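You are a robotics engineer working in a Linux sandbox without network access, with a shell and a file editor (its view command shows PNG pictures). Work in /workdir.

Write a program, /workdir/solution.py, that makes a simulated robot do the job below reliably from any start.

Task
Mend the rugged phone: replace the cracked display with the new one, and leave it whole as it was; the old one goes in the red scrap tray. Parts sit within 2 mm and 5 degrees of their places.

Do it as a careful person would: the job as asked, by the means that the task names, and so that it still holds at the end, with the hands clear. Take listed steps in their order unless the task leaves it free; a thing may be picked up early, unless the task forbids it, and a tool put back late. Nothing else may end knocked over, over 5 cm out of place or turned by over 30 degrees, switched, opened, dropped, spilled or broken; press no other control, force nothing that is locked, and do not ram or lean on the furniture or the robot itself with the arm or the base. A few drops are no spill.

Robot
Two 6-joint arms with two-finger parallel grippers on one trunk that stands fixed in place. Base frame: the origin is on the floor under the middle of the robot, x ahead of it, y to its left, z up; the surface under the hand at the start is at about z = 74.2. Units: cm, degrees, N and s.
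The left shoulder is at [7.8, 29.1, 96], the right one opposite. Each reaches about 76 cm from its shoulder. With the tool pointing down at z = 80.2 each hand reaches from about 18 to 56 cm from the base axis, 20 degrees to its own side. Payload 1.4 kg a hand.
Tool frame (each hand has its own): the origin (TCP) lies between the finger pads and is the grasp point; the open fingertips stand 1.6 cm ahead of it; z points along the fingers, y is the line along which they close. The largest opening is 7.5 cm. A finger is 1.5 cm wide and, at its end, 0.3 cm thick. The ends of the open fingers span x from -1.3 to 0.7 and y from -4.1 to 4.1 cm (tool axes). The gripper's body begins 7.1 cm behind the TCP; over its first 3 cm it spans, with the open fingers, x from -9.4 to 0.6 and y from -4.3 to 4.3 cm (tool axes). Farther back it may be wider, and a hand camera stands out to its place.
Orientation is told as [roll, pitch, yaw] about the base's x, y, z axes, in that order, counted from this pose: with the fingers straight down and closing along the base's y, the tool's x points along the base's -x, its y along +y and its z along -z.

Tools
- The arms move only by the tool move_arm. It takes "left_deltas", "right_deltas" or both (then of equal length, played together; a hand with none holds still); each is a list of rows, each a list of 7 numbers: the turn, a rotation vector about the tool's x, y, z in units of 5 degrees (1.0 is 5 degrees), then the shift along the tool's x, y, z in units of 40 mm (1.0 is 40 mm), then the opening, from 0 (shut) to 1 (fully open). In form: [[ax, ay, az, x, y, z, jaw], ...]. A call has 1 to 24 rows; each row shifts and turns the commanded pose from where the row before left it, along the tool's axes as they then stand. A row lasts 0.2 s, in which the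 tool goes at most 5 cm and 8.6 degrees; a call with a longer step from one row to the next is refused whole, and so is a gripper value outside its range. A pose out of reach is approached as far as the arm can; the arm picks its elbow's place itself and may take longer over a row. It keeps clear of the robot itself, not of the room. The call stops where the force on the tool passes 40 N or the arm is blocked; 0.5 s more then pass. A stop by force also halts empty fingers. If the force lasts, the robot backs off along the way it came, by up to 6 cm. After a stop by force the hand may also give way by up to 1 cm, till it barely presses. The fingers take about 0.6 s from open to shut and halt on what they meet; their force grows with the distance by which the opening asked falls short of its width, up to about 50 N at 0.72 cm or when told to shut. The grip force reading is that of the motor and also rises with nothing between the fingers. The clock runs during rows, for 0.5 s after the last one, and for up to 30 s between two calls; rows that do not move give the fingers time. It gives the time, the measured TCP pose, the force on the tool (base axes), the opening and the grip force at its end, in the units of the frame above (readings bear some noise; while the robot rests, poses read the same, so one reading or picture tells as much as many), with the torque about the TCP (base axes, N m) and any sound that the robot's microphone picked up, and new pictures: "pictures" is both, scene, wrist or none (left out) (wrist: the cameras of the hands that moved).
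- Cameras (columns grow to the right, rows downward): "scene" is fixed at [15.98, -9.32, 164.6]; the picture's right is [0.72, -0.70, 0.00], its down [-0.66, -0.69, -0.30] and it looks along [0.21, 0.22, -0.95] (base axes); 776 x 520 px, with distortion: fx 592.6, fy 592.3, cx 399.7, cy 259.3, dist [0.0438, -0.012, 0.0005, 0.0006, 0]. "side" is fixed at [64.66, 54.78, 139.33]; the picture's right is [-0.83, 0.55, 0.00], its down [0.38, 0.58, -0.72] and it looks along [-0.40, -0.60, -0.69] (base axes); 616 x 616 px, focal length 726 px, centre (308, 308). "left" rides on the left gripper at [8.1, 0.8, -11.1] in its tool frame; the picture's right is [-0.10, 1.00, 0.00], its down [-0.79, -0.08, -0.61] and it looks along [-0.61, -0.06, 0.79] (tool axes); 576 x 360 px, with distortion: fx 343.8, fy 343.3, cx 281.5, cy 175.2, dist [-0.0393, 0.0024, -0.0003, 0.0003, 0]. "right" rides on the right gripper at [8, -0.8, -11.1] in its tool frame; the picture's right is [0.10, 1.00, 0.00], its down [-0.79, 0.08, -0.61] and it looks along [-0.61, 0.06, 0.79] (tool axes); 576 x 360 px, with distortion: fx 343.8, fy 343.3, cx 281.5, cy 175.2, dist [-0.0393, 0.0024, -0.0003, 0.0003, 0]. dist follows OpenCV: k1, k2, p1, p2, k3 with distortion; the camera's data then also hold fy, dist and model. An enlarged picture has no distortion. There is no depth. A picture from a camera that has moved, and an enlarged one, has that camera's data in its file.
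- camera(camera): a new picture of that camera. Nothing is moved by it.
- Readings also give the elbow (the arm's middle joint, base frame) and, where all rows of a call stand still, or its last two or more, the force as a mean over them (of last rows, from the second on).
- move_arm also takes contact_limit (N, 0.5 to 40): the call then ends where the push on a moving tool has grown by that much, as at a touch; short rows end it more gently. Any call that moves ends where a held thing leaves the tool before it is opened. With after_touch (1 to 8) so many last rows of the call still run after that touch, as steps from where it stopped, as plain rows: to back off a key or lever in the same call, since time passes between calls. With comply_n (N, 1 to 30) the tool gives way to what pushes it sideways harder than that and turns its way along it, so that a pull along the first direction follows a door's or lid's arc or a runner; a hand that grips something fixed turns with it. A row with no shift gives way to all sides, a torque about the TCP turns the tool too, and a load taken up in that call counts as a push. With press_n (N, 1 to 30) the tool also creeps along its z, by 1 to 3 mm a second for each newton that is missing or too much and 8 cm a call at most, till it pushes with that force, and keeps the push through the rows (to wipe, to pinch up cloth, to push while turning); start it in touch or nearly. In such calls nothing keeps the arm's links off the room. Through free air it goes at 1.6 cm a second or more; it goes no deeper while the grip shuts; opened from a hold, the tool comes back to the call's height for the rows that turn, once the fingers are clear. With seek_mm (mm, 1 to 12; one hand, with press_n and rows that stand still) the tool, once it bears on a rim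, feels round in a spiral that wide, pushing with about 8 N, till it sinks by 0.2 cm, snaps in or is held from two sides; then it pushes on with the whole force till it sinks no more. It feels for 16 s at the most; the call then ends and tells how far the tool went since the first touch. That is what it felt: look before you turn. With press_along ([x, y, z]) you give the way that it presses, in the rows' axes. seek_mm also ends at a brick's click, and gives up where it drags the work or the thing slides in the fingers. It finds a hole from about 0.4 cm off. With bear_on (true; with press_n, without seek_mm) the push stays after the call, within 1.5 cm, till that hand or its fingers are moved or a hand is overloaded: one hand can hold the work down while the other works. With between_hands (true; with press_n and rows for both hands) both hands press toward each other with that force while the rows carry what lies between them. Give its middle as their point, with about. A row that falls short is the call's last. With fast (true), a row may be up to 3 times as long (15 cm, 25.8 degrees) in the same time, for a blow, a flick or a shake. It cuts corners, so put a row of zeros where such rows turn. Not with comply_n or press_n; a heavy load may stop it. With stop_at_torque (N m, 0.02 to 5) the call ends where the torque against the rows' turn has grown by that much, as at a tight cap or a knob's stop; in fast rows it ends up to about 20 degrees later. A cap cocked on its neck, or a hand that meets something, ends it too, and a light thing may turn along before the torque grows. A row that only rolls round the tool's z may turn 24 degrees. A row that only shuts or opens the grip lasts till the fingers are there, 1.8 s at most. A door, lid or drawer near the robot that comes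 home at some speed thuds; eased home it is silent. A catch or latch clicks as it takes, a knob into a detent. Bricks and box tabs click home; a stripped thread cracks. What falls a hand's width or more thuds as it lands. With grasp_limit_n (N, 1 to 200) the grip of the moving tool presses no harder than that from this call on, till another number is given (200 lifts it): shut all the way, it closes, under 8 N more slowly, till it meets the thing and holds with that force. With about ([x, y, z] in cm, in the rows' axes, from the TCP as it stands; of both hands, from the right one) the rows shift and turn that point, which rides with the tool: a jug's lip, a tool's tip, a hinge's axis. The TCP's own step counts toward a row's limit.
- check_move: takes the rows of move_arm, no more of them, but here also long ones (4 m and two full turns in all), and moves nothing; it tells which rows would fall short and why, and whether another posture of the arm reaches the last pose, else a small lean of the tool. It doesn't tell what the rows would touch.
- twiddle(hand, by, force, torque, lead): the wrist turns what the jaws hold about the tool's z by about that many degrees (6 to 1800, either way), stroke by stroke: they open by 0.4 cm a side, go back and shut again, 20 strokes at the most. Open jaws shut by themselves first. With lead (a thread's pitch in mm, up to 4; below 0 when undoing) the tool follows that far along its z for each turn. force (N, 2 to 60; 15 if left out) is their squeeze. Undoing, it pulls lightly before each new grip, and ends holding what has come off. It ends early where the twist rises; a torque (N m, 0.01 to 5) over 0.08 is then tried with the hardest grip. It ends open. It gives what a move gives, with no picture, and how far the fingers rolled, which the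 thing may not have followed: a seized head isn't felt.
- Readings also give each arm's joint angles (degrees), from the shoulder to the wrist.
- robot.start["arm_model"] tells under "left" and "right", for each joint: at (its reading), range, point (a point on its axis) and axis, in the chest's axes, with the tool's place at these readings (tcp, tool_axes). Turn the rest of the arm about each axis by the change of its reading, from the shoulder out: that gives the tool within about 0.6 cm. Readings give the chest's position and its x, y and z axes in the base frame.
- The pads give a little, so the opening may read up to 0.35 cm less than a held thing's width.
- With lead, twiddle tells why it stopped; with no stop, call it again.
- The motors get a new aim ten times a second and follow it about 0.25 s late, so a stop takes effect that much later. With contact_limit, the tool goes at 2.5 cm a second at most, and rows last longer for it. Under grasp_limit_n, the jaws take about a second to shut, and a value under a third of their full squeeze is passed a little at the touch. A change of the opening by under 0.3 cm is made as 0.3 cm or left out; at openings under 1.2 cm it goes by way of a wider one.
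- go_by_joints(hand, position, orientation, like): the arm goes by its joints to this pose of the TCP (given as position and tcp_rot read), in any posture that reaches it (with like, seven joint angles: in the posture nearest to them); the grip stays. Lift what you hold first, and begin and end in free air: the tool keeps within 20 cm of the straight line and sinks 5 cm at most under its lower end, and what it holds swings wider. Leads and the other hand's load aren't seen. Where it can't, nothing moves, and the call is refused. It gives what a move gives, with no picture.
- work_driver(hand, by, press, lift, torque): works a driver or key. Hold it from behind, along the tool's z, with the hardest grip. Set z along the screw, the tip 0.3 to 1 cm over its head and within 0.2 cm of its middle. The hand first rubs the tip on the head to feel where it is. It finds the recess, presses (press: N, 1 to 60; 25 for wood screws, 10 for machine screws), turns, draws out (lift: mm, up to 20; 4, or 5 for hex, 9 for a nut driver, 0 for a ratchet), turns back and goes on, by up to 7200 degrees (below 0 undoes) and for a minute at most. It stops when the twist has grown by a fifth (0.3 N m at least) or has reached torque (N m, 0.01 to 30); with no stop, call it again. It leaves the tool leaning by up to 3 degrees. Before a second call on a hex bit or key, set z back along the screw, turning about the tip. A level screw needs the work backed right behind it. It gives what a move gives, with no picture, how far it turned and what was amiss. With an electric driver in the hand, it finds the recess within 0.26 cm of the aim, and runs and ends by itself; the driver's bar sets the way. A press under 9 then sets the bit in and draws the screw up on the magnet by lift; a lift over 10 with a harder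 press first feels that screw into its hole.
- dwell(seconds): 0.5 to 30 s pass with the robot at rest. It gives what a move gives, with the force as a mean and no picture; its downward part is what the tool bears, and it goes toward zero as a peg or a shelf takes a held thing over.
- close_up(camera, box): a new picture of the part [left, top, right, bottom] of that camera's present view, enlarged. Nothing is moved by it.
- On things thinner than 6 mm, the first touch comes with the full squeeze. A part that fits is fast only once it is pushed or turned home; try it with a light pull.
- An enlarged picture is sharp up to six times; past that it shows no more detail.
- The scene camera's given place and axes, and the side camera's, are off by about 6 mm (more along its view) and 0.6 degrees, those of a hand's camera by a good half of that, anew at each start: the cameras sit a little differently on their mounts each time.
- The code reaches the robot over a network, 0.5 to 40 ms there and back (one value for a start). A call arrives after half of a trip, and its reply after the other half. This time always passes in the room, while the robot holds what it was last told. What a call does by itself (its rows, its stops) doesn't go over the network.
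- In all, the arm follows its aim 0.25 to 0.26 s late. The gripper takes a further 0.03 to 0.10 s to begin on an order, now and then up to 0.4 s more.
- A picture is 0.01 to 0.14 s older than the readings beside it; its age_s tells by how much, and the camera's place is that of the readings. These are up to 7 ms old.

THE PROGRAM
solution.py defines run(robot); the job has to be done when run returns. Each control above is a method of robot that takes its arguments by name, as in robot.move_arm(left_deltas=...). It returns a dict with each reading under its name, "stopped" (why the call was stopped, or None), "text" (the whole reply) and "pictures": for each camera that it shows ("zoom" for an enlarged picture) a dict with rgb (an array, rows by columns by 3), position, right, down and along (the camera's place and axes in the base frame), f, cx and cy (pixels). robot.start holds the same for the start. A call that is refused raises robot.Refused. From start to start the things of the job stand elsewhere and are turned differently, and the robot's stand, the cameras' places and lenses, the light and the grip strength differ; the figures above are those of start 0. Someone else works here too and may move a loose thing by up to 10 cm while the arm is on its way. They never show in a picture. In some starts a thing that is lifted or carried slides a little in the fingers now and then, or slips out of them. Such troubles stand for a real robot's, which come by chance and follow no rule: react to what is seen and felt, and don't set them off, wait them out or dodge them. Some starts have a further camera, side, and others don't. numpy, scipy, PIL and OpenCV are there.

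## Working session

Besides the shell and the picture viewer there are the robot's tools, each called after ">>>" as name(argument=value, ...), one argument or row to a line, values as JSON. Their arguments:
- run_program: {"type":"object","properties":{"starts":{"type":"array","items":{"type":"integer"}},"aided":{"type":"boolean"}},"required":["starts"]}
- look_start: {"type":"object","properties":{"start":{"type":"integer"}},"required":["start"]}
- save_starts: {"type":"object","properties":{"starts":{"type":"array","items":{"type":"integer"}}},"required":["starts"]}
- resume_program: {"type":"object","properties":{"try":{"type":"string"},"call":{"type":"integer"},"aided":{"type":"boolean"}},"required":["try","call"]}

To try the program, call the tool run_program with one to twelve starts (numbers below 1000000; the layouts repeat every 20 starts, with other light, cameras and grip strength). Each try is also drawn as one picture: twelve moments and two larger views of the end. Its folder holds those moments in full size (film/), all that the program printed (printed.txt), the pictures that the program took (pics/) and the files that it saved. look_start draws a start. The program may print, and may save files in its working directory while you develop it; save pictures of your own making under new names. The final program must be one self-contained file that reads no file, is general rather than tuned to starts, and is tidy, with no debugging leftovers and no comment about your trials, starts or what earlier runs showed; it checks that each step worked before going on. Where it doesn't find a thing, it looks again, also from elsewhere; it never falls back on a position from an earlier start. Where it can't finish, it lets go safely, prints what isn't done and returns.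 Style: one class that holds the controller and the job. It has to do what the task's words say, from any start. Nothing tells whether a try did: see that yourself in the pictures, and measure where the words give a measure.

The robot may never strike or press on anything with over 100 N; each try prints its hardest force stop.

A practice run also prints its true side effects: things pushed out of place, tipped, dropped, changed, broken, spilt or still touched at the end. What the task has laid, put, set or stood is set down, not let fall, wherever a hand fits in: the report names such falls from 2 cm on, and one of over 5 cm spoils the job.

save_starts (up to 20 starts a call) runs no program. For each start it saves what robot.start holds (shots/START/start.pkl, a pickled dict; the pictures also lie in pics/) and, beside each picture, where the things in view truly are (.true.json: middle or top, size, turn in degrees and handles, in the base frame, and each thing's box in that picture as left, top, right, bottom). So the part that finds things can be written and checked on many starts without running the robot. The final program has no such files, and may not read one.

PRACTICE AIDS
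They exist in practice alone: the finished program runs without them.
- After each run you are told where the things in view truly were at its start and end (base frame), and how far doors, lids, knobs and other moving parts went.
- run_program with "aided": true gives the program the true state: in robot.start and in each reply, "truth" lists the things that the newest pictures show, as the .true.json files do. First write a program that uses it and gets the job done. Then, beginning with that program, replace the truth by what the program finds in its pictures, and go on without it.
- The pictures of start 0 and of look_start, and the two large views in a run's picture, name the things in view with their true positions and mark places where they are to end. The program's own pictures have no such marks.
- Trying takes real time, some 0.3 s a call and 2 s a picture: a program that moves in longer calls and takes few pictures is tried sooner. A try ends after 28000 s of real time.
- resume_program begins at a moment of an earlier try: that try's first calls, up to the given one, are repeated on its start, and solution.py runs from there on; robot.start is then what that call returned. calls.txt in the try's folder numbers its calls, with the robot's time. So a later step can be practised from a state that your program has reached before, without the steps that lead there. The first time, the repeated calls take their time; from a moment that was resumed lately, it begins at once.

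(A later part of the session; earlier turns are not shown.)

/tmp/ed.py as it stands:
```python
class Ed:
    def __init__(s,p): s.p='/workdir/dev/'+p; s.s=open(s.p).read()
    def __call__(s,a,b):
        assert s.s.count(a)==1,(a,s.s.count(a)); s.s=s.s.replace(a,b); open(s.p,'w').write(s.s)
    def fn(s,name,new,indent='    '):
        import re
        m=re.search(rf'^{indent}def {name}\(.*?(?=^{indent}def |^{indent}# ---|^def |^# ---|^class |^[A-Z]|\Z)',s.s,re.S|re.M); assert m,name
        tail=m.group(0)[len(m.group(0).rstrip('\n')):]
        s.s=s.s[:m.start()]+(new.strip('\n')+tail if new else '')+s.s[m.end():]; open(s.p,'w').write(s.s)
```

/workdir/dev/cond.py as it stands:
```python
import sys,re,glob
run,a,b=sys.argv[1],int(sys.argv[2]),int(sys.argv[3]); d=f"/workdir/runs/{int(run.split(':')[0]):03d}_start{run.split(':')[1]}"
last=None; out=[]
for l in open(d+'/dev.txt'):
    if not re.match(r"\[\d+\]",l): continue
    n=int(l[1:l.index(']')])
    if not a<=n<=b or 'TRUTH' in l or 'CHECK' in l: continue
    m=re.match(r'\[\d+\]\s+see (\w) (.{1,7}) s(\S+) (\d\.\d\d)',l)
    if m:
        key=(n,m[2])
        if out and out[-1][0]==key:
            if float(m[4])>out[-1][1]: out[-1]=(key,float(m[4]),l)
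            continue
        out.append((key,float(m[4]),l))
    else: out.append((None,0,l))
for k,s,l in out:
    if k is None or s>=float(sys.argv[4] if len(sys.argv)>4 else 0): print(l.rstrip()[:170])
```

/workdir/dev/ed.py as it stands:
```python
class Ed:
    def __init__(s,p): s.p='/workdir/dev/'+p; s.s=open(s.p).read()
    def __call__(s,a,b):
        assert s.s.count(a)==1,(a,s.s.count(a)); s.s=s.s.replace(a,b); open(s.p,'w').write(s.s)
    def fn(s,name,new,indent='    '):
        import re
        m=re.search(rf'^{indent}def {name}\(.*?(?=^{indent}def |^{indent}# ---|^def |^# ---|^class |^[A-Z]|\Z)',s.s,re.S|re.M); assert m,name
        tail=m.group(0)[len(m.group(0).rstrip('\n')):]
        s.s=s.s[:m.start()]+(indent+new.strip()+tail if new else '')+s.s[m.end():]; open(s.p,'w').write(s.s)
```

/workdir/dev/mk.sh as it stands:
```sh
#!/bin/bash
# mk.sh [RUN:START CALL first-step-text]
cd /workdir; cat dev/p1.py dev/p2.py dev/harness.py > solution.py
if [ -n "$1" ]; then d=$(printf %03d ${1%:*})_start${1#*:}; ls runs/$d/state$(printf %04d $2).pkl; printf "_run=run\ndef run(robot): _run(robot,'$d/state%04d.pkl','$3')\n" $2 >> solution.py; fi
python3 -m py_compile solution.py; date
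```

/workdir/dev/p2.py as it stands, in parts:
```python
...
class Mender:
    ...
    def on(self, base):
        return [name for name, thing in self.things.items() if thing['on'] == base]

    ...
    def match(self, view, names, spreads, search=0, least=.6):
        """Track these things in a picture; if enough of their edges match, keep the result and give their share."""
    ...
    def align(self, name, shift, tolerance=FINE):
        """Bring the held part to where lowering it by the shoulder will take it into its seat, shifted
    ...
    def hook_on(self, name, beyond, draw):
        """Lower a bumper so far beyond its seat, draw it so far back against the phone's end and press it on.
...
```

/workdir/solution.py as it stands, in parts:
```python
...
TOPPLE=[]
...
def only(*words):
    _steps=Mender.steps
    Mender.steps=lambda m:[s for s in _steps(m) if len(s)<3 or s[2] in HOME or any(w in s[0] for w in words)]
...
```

```bash
cd /workdir; cat > /tmp/hk.py <<'E'
import glob,re,sys
for c in ('grey','orange'):
    print(c)
    rows=[]
    for d in sorted(glob.glob('/workdir/runs/07[568]_*')+glob.glob('/workdir/runs/08*')):
        L=open(d+'/dev.txt').read().split('\n'); cur=None
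        for l in L:
            m=re.match(r'\[(\d+)\]\s+(align|lower|press) '+c+r' bumper (.*)',l)
            if not m: continue
            if m[2]=='align':
                if cur: rows.append(cur)
                cur=dict(d=d[-12:],n=m[1],b=re.search(r'\((-?[\d.]+)\)',m[3])[1])
            elif m[2]=='lower' and cur: cur['low']=[float(x) for x in re.findall(r'-?\d+\.\d*',m[3])[:6]]
            elif cur: cur['ok']='True' in m[3]; cur['end']=[float(x) for x in re.findall(r'-?\d+\.\d*',m[3])[:6]]
        if cur: rows.append(cur)
    for r in sorted(rows,key=lambda r:(r['b'],r.get('ok',False),r['low'][2])): print(r['d'],r['n'],r['b'],r['low'][:3],r['low'][5],r.get('ok'),r.get('end',[0]*6)[:3],r.get('end',[0]*6)[4:])
E
python3 /tmp/hk.py
```

```text
grey
/081_start10 415 -0.2 [-0.45, 0.14, 0.31] 0.22 False [-0.28, 0.08, -0.07] [2.09, -0.56]
076_start189 1210 -0.2 [-0.65, 0.15, 0.38] 0.15 False [-0.07, 0.17, -0.15] [1.82, -0.48]
076_start189 1050 -0.2 [-0.53, 0.13, 0.51] -0.36 False [0.13, 0.12, -0.04] [1.08, -0.49]
/081_start10 482 -0.35 [-0.66, 0.15, 0.11] -0.44 False [-0.48, 0.06, -0.01] [1.5, -0.31]
/081_start10 359 -0.35 [-0.69, 0.13, 0.18] -0.23 False [-0.48, 0.18, -0.04] [1.44, -0.22]
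/081_start10 342 -0.35 [-0.6, 0.12, 0.23] 0.03 False [-0.35, 0.15, -0.0] [0.81, -0.28]
/081_start10 467 -0.35 [-0.61, 0.14, 0.3] -0.11 False [-0.35, 0.13, -0.03] [1.28, -0.22]
076_start189 1001 -0.35 [-0.66, 0.2, 0.43] -0.28 False [0.12, 0.01, -0.02] [0.31, -0.45]
076_start189 1105 -0.35 [-0.61, 0.06, 0.73] -0.05 False [-0.11, -0.08, -0.17] [0.1, -0.32]
076_start189 1122 -0.35 [-0.39, 0.05, 0.73] -0.5 False [0.06, -0.05, -0.06] [0.39, -0.27]
076_start189 975 -0.35 [-0.45, 0.04, 0.78] -0.01 False [0.04, -0.01, -0.01] [0.03, -0.2]
s/081_start7 355 -0.35 [-0.67, 0.17, 0.23] 0.11 True [0.19, 0.08, -0.05] [0.14, 0.02]
075_start169 744 -0.35 [-0.7, 0.21, 0.38] -0.13 True [-0.02, 0.12, -0.17] [0.19, -0.31]
s/081_start0 297 -0.35 [-0.67, 0.1, 0.39] 0.13 True [-0.12, -0.01, 0.11] [0.75, -0.09]
076_start179 656 -0.35 [-0.57, 0.15, 0.4] -0.22 True [0.11, 0.1, 0.02] [-0.05, -0.1]
075_start147 569 -0.35 [-0.74, 0.17, 0.41] -0.28 True [0.05, -0.02, -0.16] [0.06, -0.14]
076_start172 565 -0.35 [-0.61, 0.06, 0.45] 0.09 True [0.07, -0.12, 0.01] [0.27, -0.08]
076_start189 1264 -0.35 [-0.62, 0.02, 0.45] 0.01 True [-0.03, -0.13, -0.3] [0.21, -0.43]
078_start187 525 -0.35 [-0.66, 0.08, 0.46] -0.24 True [0.08, 0.02, -0.06] [0.2, 0.12]
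078_start209 873 -0.35 [-0.65, 0.13, 0.48] -0.05 True [0.04, 0.09, -0.3] [0.16, -0.16]
076_start173 702 -0.35 [-0.73, 0.05, 0.49] 0.05 True [0.09, -0.08, -0.01] [-0.05, -0.37]
078_start181 567 -0.35 [-0.58, 0.11, 0.49] 0.01 True [0.11, 0.02, -0.0] [0.02, -0.18]
075_start164 521 -0.35 [-0.55, 0.11, 0.5] 0.11 True [0.16, -0.06, -0.06] [0.04, -0.12]
076_start175 528 -0.35 [-0.49, 0.1, 0.5] 0.48 True [0.13, -0.03, -0.01] [0.2, -0.01]
078_start183 942 -0.35 [-0.5, 0.1, 0.51] -0.06 True [0.12, -0.11, -0.0] [-0.1, -0.07]
075_start160 550 -0.35 [-0.66, 0.14, 0.54] 0.2 True [0.07, 0.08, 0.06] [0.25, -0.06]
076_start176 596 -0.35 [-0.54, 0.08, 0.54] -0.5 True [0.08, 0.03, -0.0] [0.29, -0.16]
076_start198 676 -0.35 [-0.53, 0.11, 0.55] -0.06 True [0.03, -0.01, 0.07] [0.21, -0.39]
078_start188 533 -0.35 [-0.64, 0.09, 0.56] 0.1 True [0.09, -0.01, 0.03] [0.37, 0.04]
075_start159 589 -0.35 [-0.52, 0.11, 0.57] -0.33 True [0.05, 0.02, 0.09] [0.25, -0.04]
078_start186 619 -0.35 [-0.61, 0.2, 0.57] 0.04 True [-0.04, 0.02, -0.25] [0.32, -0.47]
078_start185 569 -0.35 [-0.59, 0.05, 0.59] -0.01 True [0.1, 0.05, 0.04] [0.19, -0.09]
075_start166 560 -0.35 [-0.51, 0.09, 0.6] -0.21 True [0.03, -0.02, -0.02] [0.32, -0.15]
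075_start163 520 -0.35 [-0.51, 0.09, 0.64] -0.16 True [0.09, 0.04, 0.02] [-0.06, 0.03]
075_start167 539 -0.35 [-0.51, 0.08, 0.64] -0.26 True [0.16, 0.02, -0.02] [0.11, -0.1]
076_start171 565 -0.35 [-0.55, 0.13, 0.64] -0.15 True [0.07, 0.02, 0.02] [0.31, -0.2]
076_start168 562 -0.35 [-0.56, 0.1, 0.66] -0.21 True [0.11, 0.14, 0.08] [0.16, -0.1]
076_start170 789 -0.35 [-0.41, 0.09, 0.66] -0.04 True [0.1, 0.06, -0.02] [-0.14, -0.14]
078_start182 567 -0.35 [-0.49, 0.09, 0.66] 0.08 True [0.07, 0.01, -0.06] [0.13, -0.04]
078_start184 639 -0.35 [-0.5, 0.07, 0.67] -0.2 True [0.17, -0.04, -0.05] [0.05, -0.16]
075_start162 583 -0.35 [-0.45, 0.05, 0.71] 0.13 True [0.11, -0.04, 0.02] [0.21, -0.19]
075_start165 491 -0.35 [-0.57, 0.06, 0.72] -0.35 True [0.07, -0.09, 0.11] [0.11, 0.02]
078_start180 560 -0.35 [-0.42, 0.07, 0.73] 0.03 True [0.14, 0.07, 0.05] [-0.03, -0.02]
078_start218 544 -0.35 [-0.56, 0.12, 0.73] -0.06 True [0.03, -0.05, -0.02] [0.35, -0.16]
075_start178 629 -0.35 [-0.55, 0.1, 0.74] -0.06 True [0.15, -0.03, 0.03] [0.06, -0.25]
075_start161 584 -0.35 [-0.44, 0.11, 0.79] 0.18 True [0.04, 0.02, 0.04] [0.22, -0.12]
078_start190 748 -0.35 [-0.45, 0.13, 0.83] 0.17 True [0.13, -0.01, 0.02] [-0.03, -0.21]
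/081_start12 387 -0.35 [-0.46, 0.09, 0.83] -0.16 True [0.05, -0.01, -0.03] [0.18, -0.21]
076_start174 611 -0.35 [-0.43, 0.12, 0.88] -0.21 True [0.16, -0.06, 0.05] [0.16, -0.08]
/081_start10 378 -0.55 [-0.94, 0.19, 0.06] 0.36 False [-0.74, 0.14, -0.03] [2.5, -0.58]
076_start189 1138 -0.55 [-0.68, 0.17, 0.64] 0.04 False [0.01, 0.17, -0.25] [0.95, -0.3]
076_start189 1017 -0.55 [-0.62, 0.07, 0.66] 0.01 False [0.11, 0.05, -0.1] [0.75, -0.36]
/081_start10 498 -0.55 [-0.85, 0.13, 0.39] 0.22 True [0.1, 0.15, -0.11] [1.07, -0.06]
/081_start10 393 -0.7 [-0.97, 0.12, 0.35] 0.25 False [-1.24, 0.2, -0.28] [2.1, -0.14]
076_start189 1033 -0.7 [-0.85, 0.06, 0.58] 0.03 False [-0.2, 0.01, -0.26] [0.38, -0.33]
076_start189 1191 -0.7 [-0.64, -0.04, 0.7] 0.21 False [-0.47, -0.07, 0.15] [1.05, -0.27]
orange
/081_start10 302 0.35 [0.15, 0.13, 0.04] 0.02 True [-0.02, -0.01, -0.02] [-0.68, 0.05]
076_start189 892 0.35 [-0.05, 0.03, 0.25] 0.07 True [0.07, -0.02, -0.01] [-0.93, 0.02]
076_start171 487 0.35 [0.01, 0.08, 0.28] -0.3 True [-0.05, -0.0, -0.14] [-0.43, 0.06]
078_start183 845 0.35 [0.11, 0.07, 0.29] -0.19 True [0.13, -0.04, -0.21] [-0.78, 0.08]
078_start187 486 0.35 [0.14, 0.11, 0.3] 0.12 True [-0.2, 0.07, -0.04] [0.02, 0.11]
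076_start172 527 0.35 [0.04, 0.06, 0.32] 0.14 True [-0.05, -0.1, 0.07] [-0.53, -0.04]
s/081_start7 316 0.35 [0.17, 0.06, 0.35] -0.17 True [-0.04, -0.03, 0.07] [-0.53, -0.03]
078_start209 826 0.35 [0.24, 0.1, 0.36] -0.37 True [0.09, -0.04, -0.4] [-0.97, -0.12]
075_start162 540 0.35 [0.15, 0.17, 0.46] 0.1 True [-0.33, 0.01, -0.14] [-0.11, -0.03]
075_start165 458 0.35 [0.15, 0.11, 0.48] -0.27 True [0.01, 0.06, -0.05] [-0.64, -0.07]
078_start190 710 0.35 [0.31, -0.02, 0.53] -0.12 True [-0.1, 0.03, -0.15] [-0.27, 0.02]
076_start168 523 0.35 [0.17, 0.04, 0.54] -0.38 True [0.04, 0.02, -0.11] [-0.91, 0.09]
075_start161 538 0.35 [0.26, 0.12, 0.55] -0.2 True [-0.31, -0.04, 0.08] [0.13, -0.21]
076_start173 624 0.35 [0.23, 0.04, 0.57] -0.12 True [-0.11, -0.28, -0.27] [-0.43, -0.21]
075_start164 485 0.35 [0.21, 0.12, 0.58] -0.16 True [0.1, 0.01, -0.07] [-0.94, 0.2]
078_start185 534 0.35 [0.18, 0.04, 0.58] 0.27 True [0.05, -0.01, -0.06] [-0.76, 0.14]
078_start188 494 0.35 [0.2, -0.03, 0.58] -0.44 True [-0.03, 0.01, -0.09] [-0.85, 0.09]
075_start160 514 0.35 [0.19, 0.03, 0.6] 0.11 True [0.09, 0.06, -0.08] [-0.64, 0.27]
078_start181 525 0.35 [0.22, 0.07, 0.6] 0.09 True [-0.33, -0.1, 0.02] [0.21, -0.36]
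075_start169 692 0.35 [0.15, 0.05, 0.61] 0.24 True [0.13, -0.09, -0.21] [-0.86, 0.06]
076_start175 489 0.35 [0.22, 0.08, 0.61] 0.24 True [0.02, -0.02, -0.14] [-0.56, -0.01]
s/081_start0 253 0.35 [0.22, 0.08, 0.61] -0.04 True [0.01, -0.0, -0.22] [-0.64, 0.06]
076_start174 577 0.35 [0.23, 0.04, 0.62] -0.05 True [0.0, -0.09, -0.1] [-0.52, -0.08]
075_start163 482 0.35 [0.15, -0.0, 0.63] 0.12 True [0.12, -0.1, -0.11] [-0.82, -0.06]
075_start147 533 0.35 [0.2, 0.15, 0.66] 0.11 True [-0.09, 0.01, -0.1] [-0.64, 0.07]
075_start166 522 0.35 [0.18, 0.13, 0.66] 0.15 True [0.04, -0.03, -0.13] [-0.67, -0.1]
076_start170 755 0.35 [0.31, 0.09, 0.67] -0.03 True [-0.12, 0.05, -0.08] [-0.63, 0.05]
076_start198 637 0.35 [0.37, 0.03, 0.67] -0.03 True [-0.08, -0.11, -0.25] [-0.32, -0.04]
075_start167 496 0.35 [0.22, 0.06, 0.68] 0.07 True [0.05, -0.06, 0.1] [-0.77, 0.16]
076_start179 559 0.35 [0.23, 0.01, 0.68] -0.04 True [-0.22, 0.06, 0.02] [-0.3, 0.57]
075_start178 594 0.35 [0.29, 0.08, 0.69] 0.18 True [0.04, -0.12, -0.03] [-0.54, -0.04]
076_start177 669 0.35 [0.32, 0.12, 0.69] -0.32 True [-0.0, -0.06, -0.05] [-0.59, -0.09]
078_start218 503 0.35 [0.21, 0.13, 0.69] -0.09 True [0.03, -0.14, -0.02] [-0.79, -0.0]
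078_start184 598 0.35 [0.23, 0.11, 0.71] 0.43 True [0.08, 0.02, -0.06] [-0.54, 0.08]
078_start180 527 0.35 [0.28, 0.07, 0.76] -0.08 True [0.05, -0.05, -0.07] [-0.42, -0.01]
076_start176 558 0.35 [0.22, 0.11, 0.77] -0.13 True [0.06, -0.09, -0.07] [-0.98, -0.09]
078_start186 569 0.35 [0.24, 0.02, 0.77] -0.2 True [0.09, -0.13, -0.04] [-0.58, -0.22]
075_start159 547 0.35 [0.24, 0.08, 0.84] -0.24 True [-0.14, 0.05, 0.01] [-0.4, -0.12]
078_start182 514 0.35 [0.3, 0.13, 0.87] 0.12 True [-0.27, -0.15, 0.14] [-0.47, -0.08]
/081_start12 311 0.35 [0.24, 0.06, 0.87] 0.19 True [-0.25, -0.12, 0.04] [-0.42, -0.12]
```

```bash
cd /workdir/dev; cat > e63.py <<'E'
from ed import Ed
e=Ed('p2.py')
e("""            tries = (self.hook_on(name, *ways) for ways in ((.35, .25), (.35, .45), (.55, .65), (.7, .1), (.2, .85)))
""","""            ways = (.35, .5, .25), (.35, .8, .45), (.55, .65, .65), (.7, .5, .1), (.2, .8, .85)
            tries = (self.hook_on(name, *way) for way in ways)
""")
e("""    def hook_on(self, name, beyond, draw):
        \"\"\"Lower a bumper so far beyond its seat, draw it so far back against the phone's end and press it on.
        If it stays high it rides on the bezel, where a push would tip the phone.\"\"\"
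""","""    def hook_on(self, name, beyond, above, draw):
        \"\"\"Lower a bumper to so far beyond and above its seat, draw it so far back against the phone's end and
        press it on. If it stays high it rides on the bezel, where a push would tip the phone.\"\"\"
""")
e("self.align(name, (beyond * end, 0)) + .5)","self.align(name, (beyond * end, 0)) + above)")
E
PYTHONPATH=. python3 e63.py; cd ..; dev/mk.sh;  cat >> solution.py <<'E'
TOPPLE+=['grey bumper']; only('bumper')
E
python3 -m py_compile solution.py && echo ok
```

```text
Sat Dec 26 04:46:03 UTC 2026
ok
```

>>> run_program(
  starts=[17,5,13],
  aided=true,
)

```text
start 17: the program ran to its end; ended at 444 s after 388 calls; force stops 1, the hardest at 40 N; side effects: none; picture: runs/082_start17/film.png
truly, at the start (base frame, cm): rugged phone body middle [43.0, 9.5, 76.3], turned -90.0 degrees; new display middle [44.5, 28.4, 75.5], turned -79.0 degrees; phone bezel middle [43.0, 9.5, 77.0], turned -90.0 degrees; orange bumper middle [49.6, 9.5, 77.1], turned -90.0 degrees; grey bumper middle [36.3, 9.5, 77.1], turned -90.0 degrees; cracked display middle [43.0, 9.5, 76.8], turned -90.0 degrees; scrap top [43.0, -13.0, 74.6], turned -90.0 degrees; red scrap tray middle [43.0, -13.0, 75.4], turned -90.0 degrees; screen rest middle [44.5, 28.4, 74.7], turned -82.0 degrees; purple cloth middle [41.8, -38.2, 75.5], its own corners [[45.0, -31.5, 74.2], [38.8, -36.9, 74.1], [36.2, -48.6, 74.1], [52.6, -37.1, 74.1]], 25% lying open; leaflet middle [69.3, 16.1, 87.5], turned -90.0 degrees
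truly, at the end (base frame, cm): rugged phone body middle [43.0, 9.5, 76.3], turned -90.0 degrees; new display middle [44.5, 28.4, 75.5], turned -79.0 degrees; phone bezel middle [43.0, 9.5, 77.0], turned -90.0 degrees; orange bumper middle [49.7, 9.5, 77.1], turned -90.0 degrees; grey bumper middle [36.4, 9.5, 77.1], turned -90.0 degrees; cracked display middle [43.0, 9.5, 76.8], turned -90.0 degrees; scrap top [43.0, -13.0, 74.6], turned -90.0 degrees; purple cloth middle [41.8, -38.2, 75.5], its own corners [[45.0, -31.5, 74.2], [38.8, -36.9, 74.1], [36.2, -48.6, 74.1], [52.6, -37.1, 74.1]], 25% lying open; screen rest middle [44.5, 28.4, 74.7], turned -82.0 degrees; red scrap tray middle [43.0, -13.0, 75.4], turned -90.0 degrees
0 ok ; 6 ok ; 10 right ok ; 16 left ok ; 23 ok ; Trouble: stopped in row 8 (left hand): the force on the tool passed its limit at 40 N (the readings are from after the stop); the commanded pose is now the measured one.
Trouble: the grey bumper does not lie the way up that it should.
29 grey bumper ok 2; 227 orange bumper ok ; 288 orange bumper ok ; 334 grey bumper ok ; 383 ok ; The phone is mended.
calls 388 t 443.7

start 5: the program ran to its end; ended at 1003 s after 859 calls; force stops 0; side effects: none; picture: runs/082_start5/film.png
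truly, at the start (base frame, cm): rugged phone body middle [38.0, 9.5, 76.3], turned -90.0 degrees; new display middle [41.6, 26.4, 75.5], turned -97.0 degrees; phone bezel middle [38.0, 9.5, 77.0], turned -90.0 degrees; orange bumper middle [44.6, 9.5, 77.1], turned -90.0 degrees; grey bumper middle [31.3, 9.5, 77.1], turned -90.0 degrees; cracked display middle [38.0, 9.5, 76.8], turned -90.0 degrees; scrap top [38.0, -13.0, 74.6], turned -90.0 degrees; red scrap tray middle [38.0, -13.0, 75.4], turned -90.0 degrees; screen rest middle [41.6, 26.4, 74.7], turned -100.0 degrees; leaflet middle [61.2, 7.4, 87.5], turned -85.0 degrees; purple cloth middle [36.8, -38.2, 75.5], its own corners [[40.0, -31.5, 74.2], [33.8, -36.9, 74.1], [31.2, -48.6, 74.1], [47.6, -37.1, 74.1]], 25% lying open
truly, at the end (base frame, cm): rugged phone body middle [38.0, 9.5, 76.3], turned -90.0 degrees; new display middle [41.6, 26.4, 75.5], turned -97.0 degrees; display bracket middle [48.2, 11.1, 74.4], turned -82.0 degrees; display bracket middle [32.1, 9.5, 76.9], turned -90.0 degrees; phone bezel middle [38.8, 14.0, 76.0], turned -94.0 degrees; orange bumper middle [49.6, 14.5, 74.9], turned -89.0 degrees; grey bumper middle [51.6, 34.7, 75.0], turned -79.0 degrees; cracked display middle [38.0, 9.5, 76.8], turned -90.0 degrees; scrap top [38.0, -13.0, 74.6], turned -90.0 degrees; purple cloth middle [36.8, -38.2, 75.5], its own corners [[40.0, -31.5, 74.2], [33.8, -36.9, 74.1], [31.2, -48.6, 74.1], [47.6, -37.1, 74.1]], 25% lying open; screen rest middle [41.6, 26.4, 74.7], turned -100.0 degrees; red scrap tray middle [38.0, -13.0, 75.4], turned -90.0 degrees
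0 ok ; 6 ok ; 10 right ok ; 16 left ok ; 23 ok ; 33 grey bumper ok ; 163 orange bumper ok ; 224 orange bumper ok ; Trouble: the grey bumper was not where it had been.
Trouble: the grey bumper was not where it had been.
Trouble: the grey bumper was not where it had been.
Trouble: the fingers did not get hold of the grey bumper.
Trouble: the grey bumper was not where it had been.
Trouble: the grey bumper was not where it had been.
Trouble: the grey bumper was not where it had been.
Trouble: the grey bumper was not where it had been.
Trouble: the fingers did not get hold of the grey bumper.
271 grey bumper FAILED 8; 854 ok ; Not done: fit the grey bumper.
calls 859 t 1002.5

start 13: the program ran to its end; ended at 410 s after 327 calls; force stops 0; side effects: none; picture: runs/082_start13/film.png
truly, at the start (base frame, cm): rugged phone body middle [43.0, 19.5, 76.3], turned -90.0 degrees; new display middle [32.9, 32.8, 75.5], turned -74.0 degrees; phone bezel middle [43.0, 19.5, 77.0], turned -90.0 degrees; orange bumper middle [49.6, 19.5, 77.1], turned -90.0 degrees; grey bumper middle [36.3, 19.5, 77.1], turned -90.0 degrees; cracked display middle [43.0, 19.5, 76.8], turned -90.0 degrees; scrap top [43.0, -3.0, 74.6], turned -90.0 degrees; screen rest middle [32.9, 32.8, 74.7], turned -77.0 degrees; red scrap tray middle [43.0, -3.0, 75.4], turned -90.0 degrees; purple cloth middle [41.8, -28.2, 75.5], its own corners [[45.0, -21.5, 74.2], [38.8, -26.9, 74.1], [36.2, -38.6, 74.1], [52.6, -27.1, 74.1]], 25% lying open; leaflet middle [69.6, 17.5, 87.5], turned -76.0 degrees
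truly, at the end (base frame, cm): rugged phone body middle [43.0, 19.5, 76.3], turned -90.0 degrees; new display middle [32.9, 32.8, 75.5], turned -74.0 degrees; phone bezel middle [43.0, 19.5, 77.0], turned -90.0 degrees; orange bumper middle [49.6, 19.5, 77.1], turned -88.0 degrees; grey bumper middle [36.3, 19.5, 77.1], turned -89.0 degrees; cracked display middle [43.0, 19.5, 76.8], turned -90.0 degrees; scrap top [43.0, -3.0, 74.6], turned -90.0 degrees; screen rest middle [32.9, 32.8, 74.7], turned -77.0 degrees; purple cloth middle [41.8, -28.2, 75.5], its own corners [[45.0, -21.5, 74.2], [38.8, -26.9, 74.1], [36.2, -38.6, 74.1], [52.6, -27.1, 74.1]], 25% lying open; red scrap tray middle [43.0, -3.0, 75.4], turned -90.0 degrees
0 ok ; 6 ok ; 10 right ok ; 16 left ok ; 23 ok ; Trouble: the grey bumper was not where it had been.
33 grey bumper ok 1; 168 orange bumper ok ; 236 orange bumper ok ; 283 grey bumper ok ; 322 ok ; The phone is mended.
calls 327 t 409.5
```

```bash
cd /workdir; ls; ls runs | tail -20; python3 dev/cond.py 82:5 271 859 2 | head -300
```

```text
__pycache__
dev
pics
runs
shots
solution.py
start0
078_start184
078_start185
078_start186
078_start187
078_start188
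078_start190
078_start209
078_start218
079_start147
080_start0
080_start10
080_start12
080_start7
081_start0
081_start10
081_start12
081_start7
082_start13
082_start17
082_start5
[271]   sits orange bumper True [-0.  0. -0.  0. -0. -0.] [] TRUE [44.6, 9.6, 77.1] [76.4, 77.9] t0
[271] =====  grey bumper t=342
[276]   lose grey bumper [28.55 26.79 74.2   0.39]
[276] TROUBLE in expect the grey bumper was not where it had been
[303]   inspect grey bumper 0.65 [31.83 35.28 74.25  0.5 ]
[303]   seek grey bumper [31.83 35.28 74.25  0.5 ] tilt [-1.19  1.58]
[317]   grasp grey bumper w=6.32 lean 2 held [-0.01 -0.    0.33  0.38  0.3   0.  ]
[329]   lose grey bumper [42.15 35.2  74.2   0.3 ]
[329] TROUBLE in expect the grey bumper was not where it had been
[348]   inspect grey bumper 0.00 [42.05 34.77 74.23  1.85]
[357]   inspect grey bumper 0.00 [ 51.7   26.22  75.75 -83.62]
[364]   inspect grey bumper 0.00 [49.73 33.4  74.28 15.24]
[380]   inspect grey bumper 0.00 [50.23 34.41 74.24 12.15]
[392]   inspect grey bumper 0.67 [ 37.26  10.52  76.86 -85.69]
[392]   seek grey bumper [ 37.26  10.52  76.86 -85.69] tilt [-1.46 10.63]
[409]   lose grey bumper [ 37.42  10.34  77.1  -86.24]
[409] TROUBLE in expect the grey bumper was not where it had been
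[416]   inspect grey bumper 0.00 [50.43 34.33 74.35 11.26]
[426]   inspect grey bumper 0.73 [ 38.46  10.6   76.98 -87.92]
[426]   seek grey bumper [ 38.46  10.6   76.98 -87.92] tilt [-4.56 -0.37]
[469]   grip w=5.53
[487]   grip w=5.47
[505]   grip w=5.51
[523]   grip w=5.4
[527]   grip w=3.91
[532] HEARD pop, pop
[535]   grip w=4.0
[536]   drag grey bumper
[536] TROUBLE in grasp the fingers did not get hold of the grey bumper
[543]   inspect grey bumper 0.00 [50.43 34.33 74.35 11.38]
[552]   inspect grey bumper 0.77 [ 38.57   8.46  77.01 -88.82]
[552]   seek grey bumper [ 38.57   8.46  77.01 -88.82] tilt [1.26 4.9 ]
[569]   lose grey bumper [ 38.72   8.26  77.1  -89.93]
[569] TROUBLE in expect the grey bumper was not where it had been
[576]   inspect grey bumper 0.00 [50.42 34.32 74.37 11.23]
[592]   inspect grey bumper 0.00 [42.99 28.35 75.33 82.2 ]
[605]   inspect grey bumper 0.89 [ 37.39   8.34  76.96 -89.64]
[605]   seek grey bumper [ 37.39   8.34  76.96 -89.64] tilt [-0.53  1.09]
[622]   lose grey bumper [ 38.23   8.37  77.1  -88.88]
[622] TROUBLE in expect the grey bumper was not where it had been
[629]   inspect grey bumper 0.00 [50.43 34.33 74.35 11.34]
[647]   inspect grey bumper 0.00 [ 36.76  10.01  78.72 -89.44]
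[659]   inspect grey bumper 0.72 [ 37.69   8.43  77.16 -89.53]
[659]   seek grey bumper [ 37.69   8.43  77.16 -89.53] tilt [0.07 1.06]
[675]   lose grey bumper [ 38.66   8.34  77.1  -89.14]
[675] TROUBLE in expect the grey bumper was not where it had been
[682]   inspect grey bumper 0.00 [50.43 34.33 74.34 11.3 ]
[699]   inspect grey bumper 0.71 [ 37.56   8.41  77.05 -87.54]
[699]   seek grey bumper [ 37.56   8.41  77.05 -87.54] tilt [3.75 2.42]
[717]   lose grey bumper [ 38.68   8.39  77.1  -88.52]
[717] TROUBLE in expect the grey bumper was not where it had been
[724]   inspect grey bumper 0.00 [50.43 34.33 74.35 11.36]
[742]   inspect grey bumper 0.63 [ 36.81  10.46  76.89 -90.02]
[742]   seek grey bumper [ 36.81  10.46  76.89 -90.02] tilt [-5.75  2.01]
[787]   grip w=5.4
[805]   grip w=5.38
[823]   grip w=5.44
[841]   grip w=5.45
[845]   grip w=4.16
[853]   grip w=4.01
[854]   drag grey bumper
[854] TROUBLE in grasp the fingers did not get hold of the grey bumper
[854] ===== withdraw t=996
```

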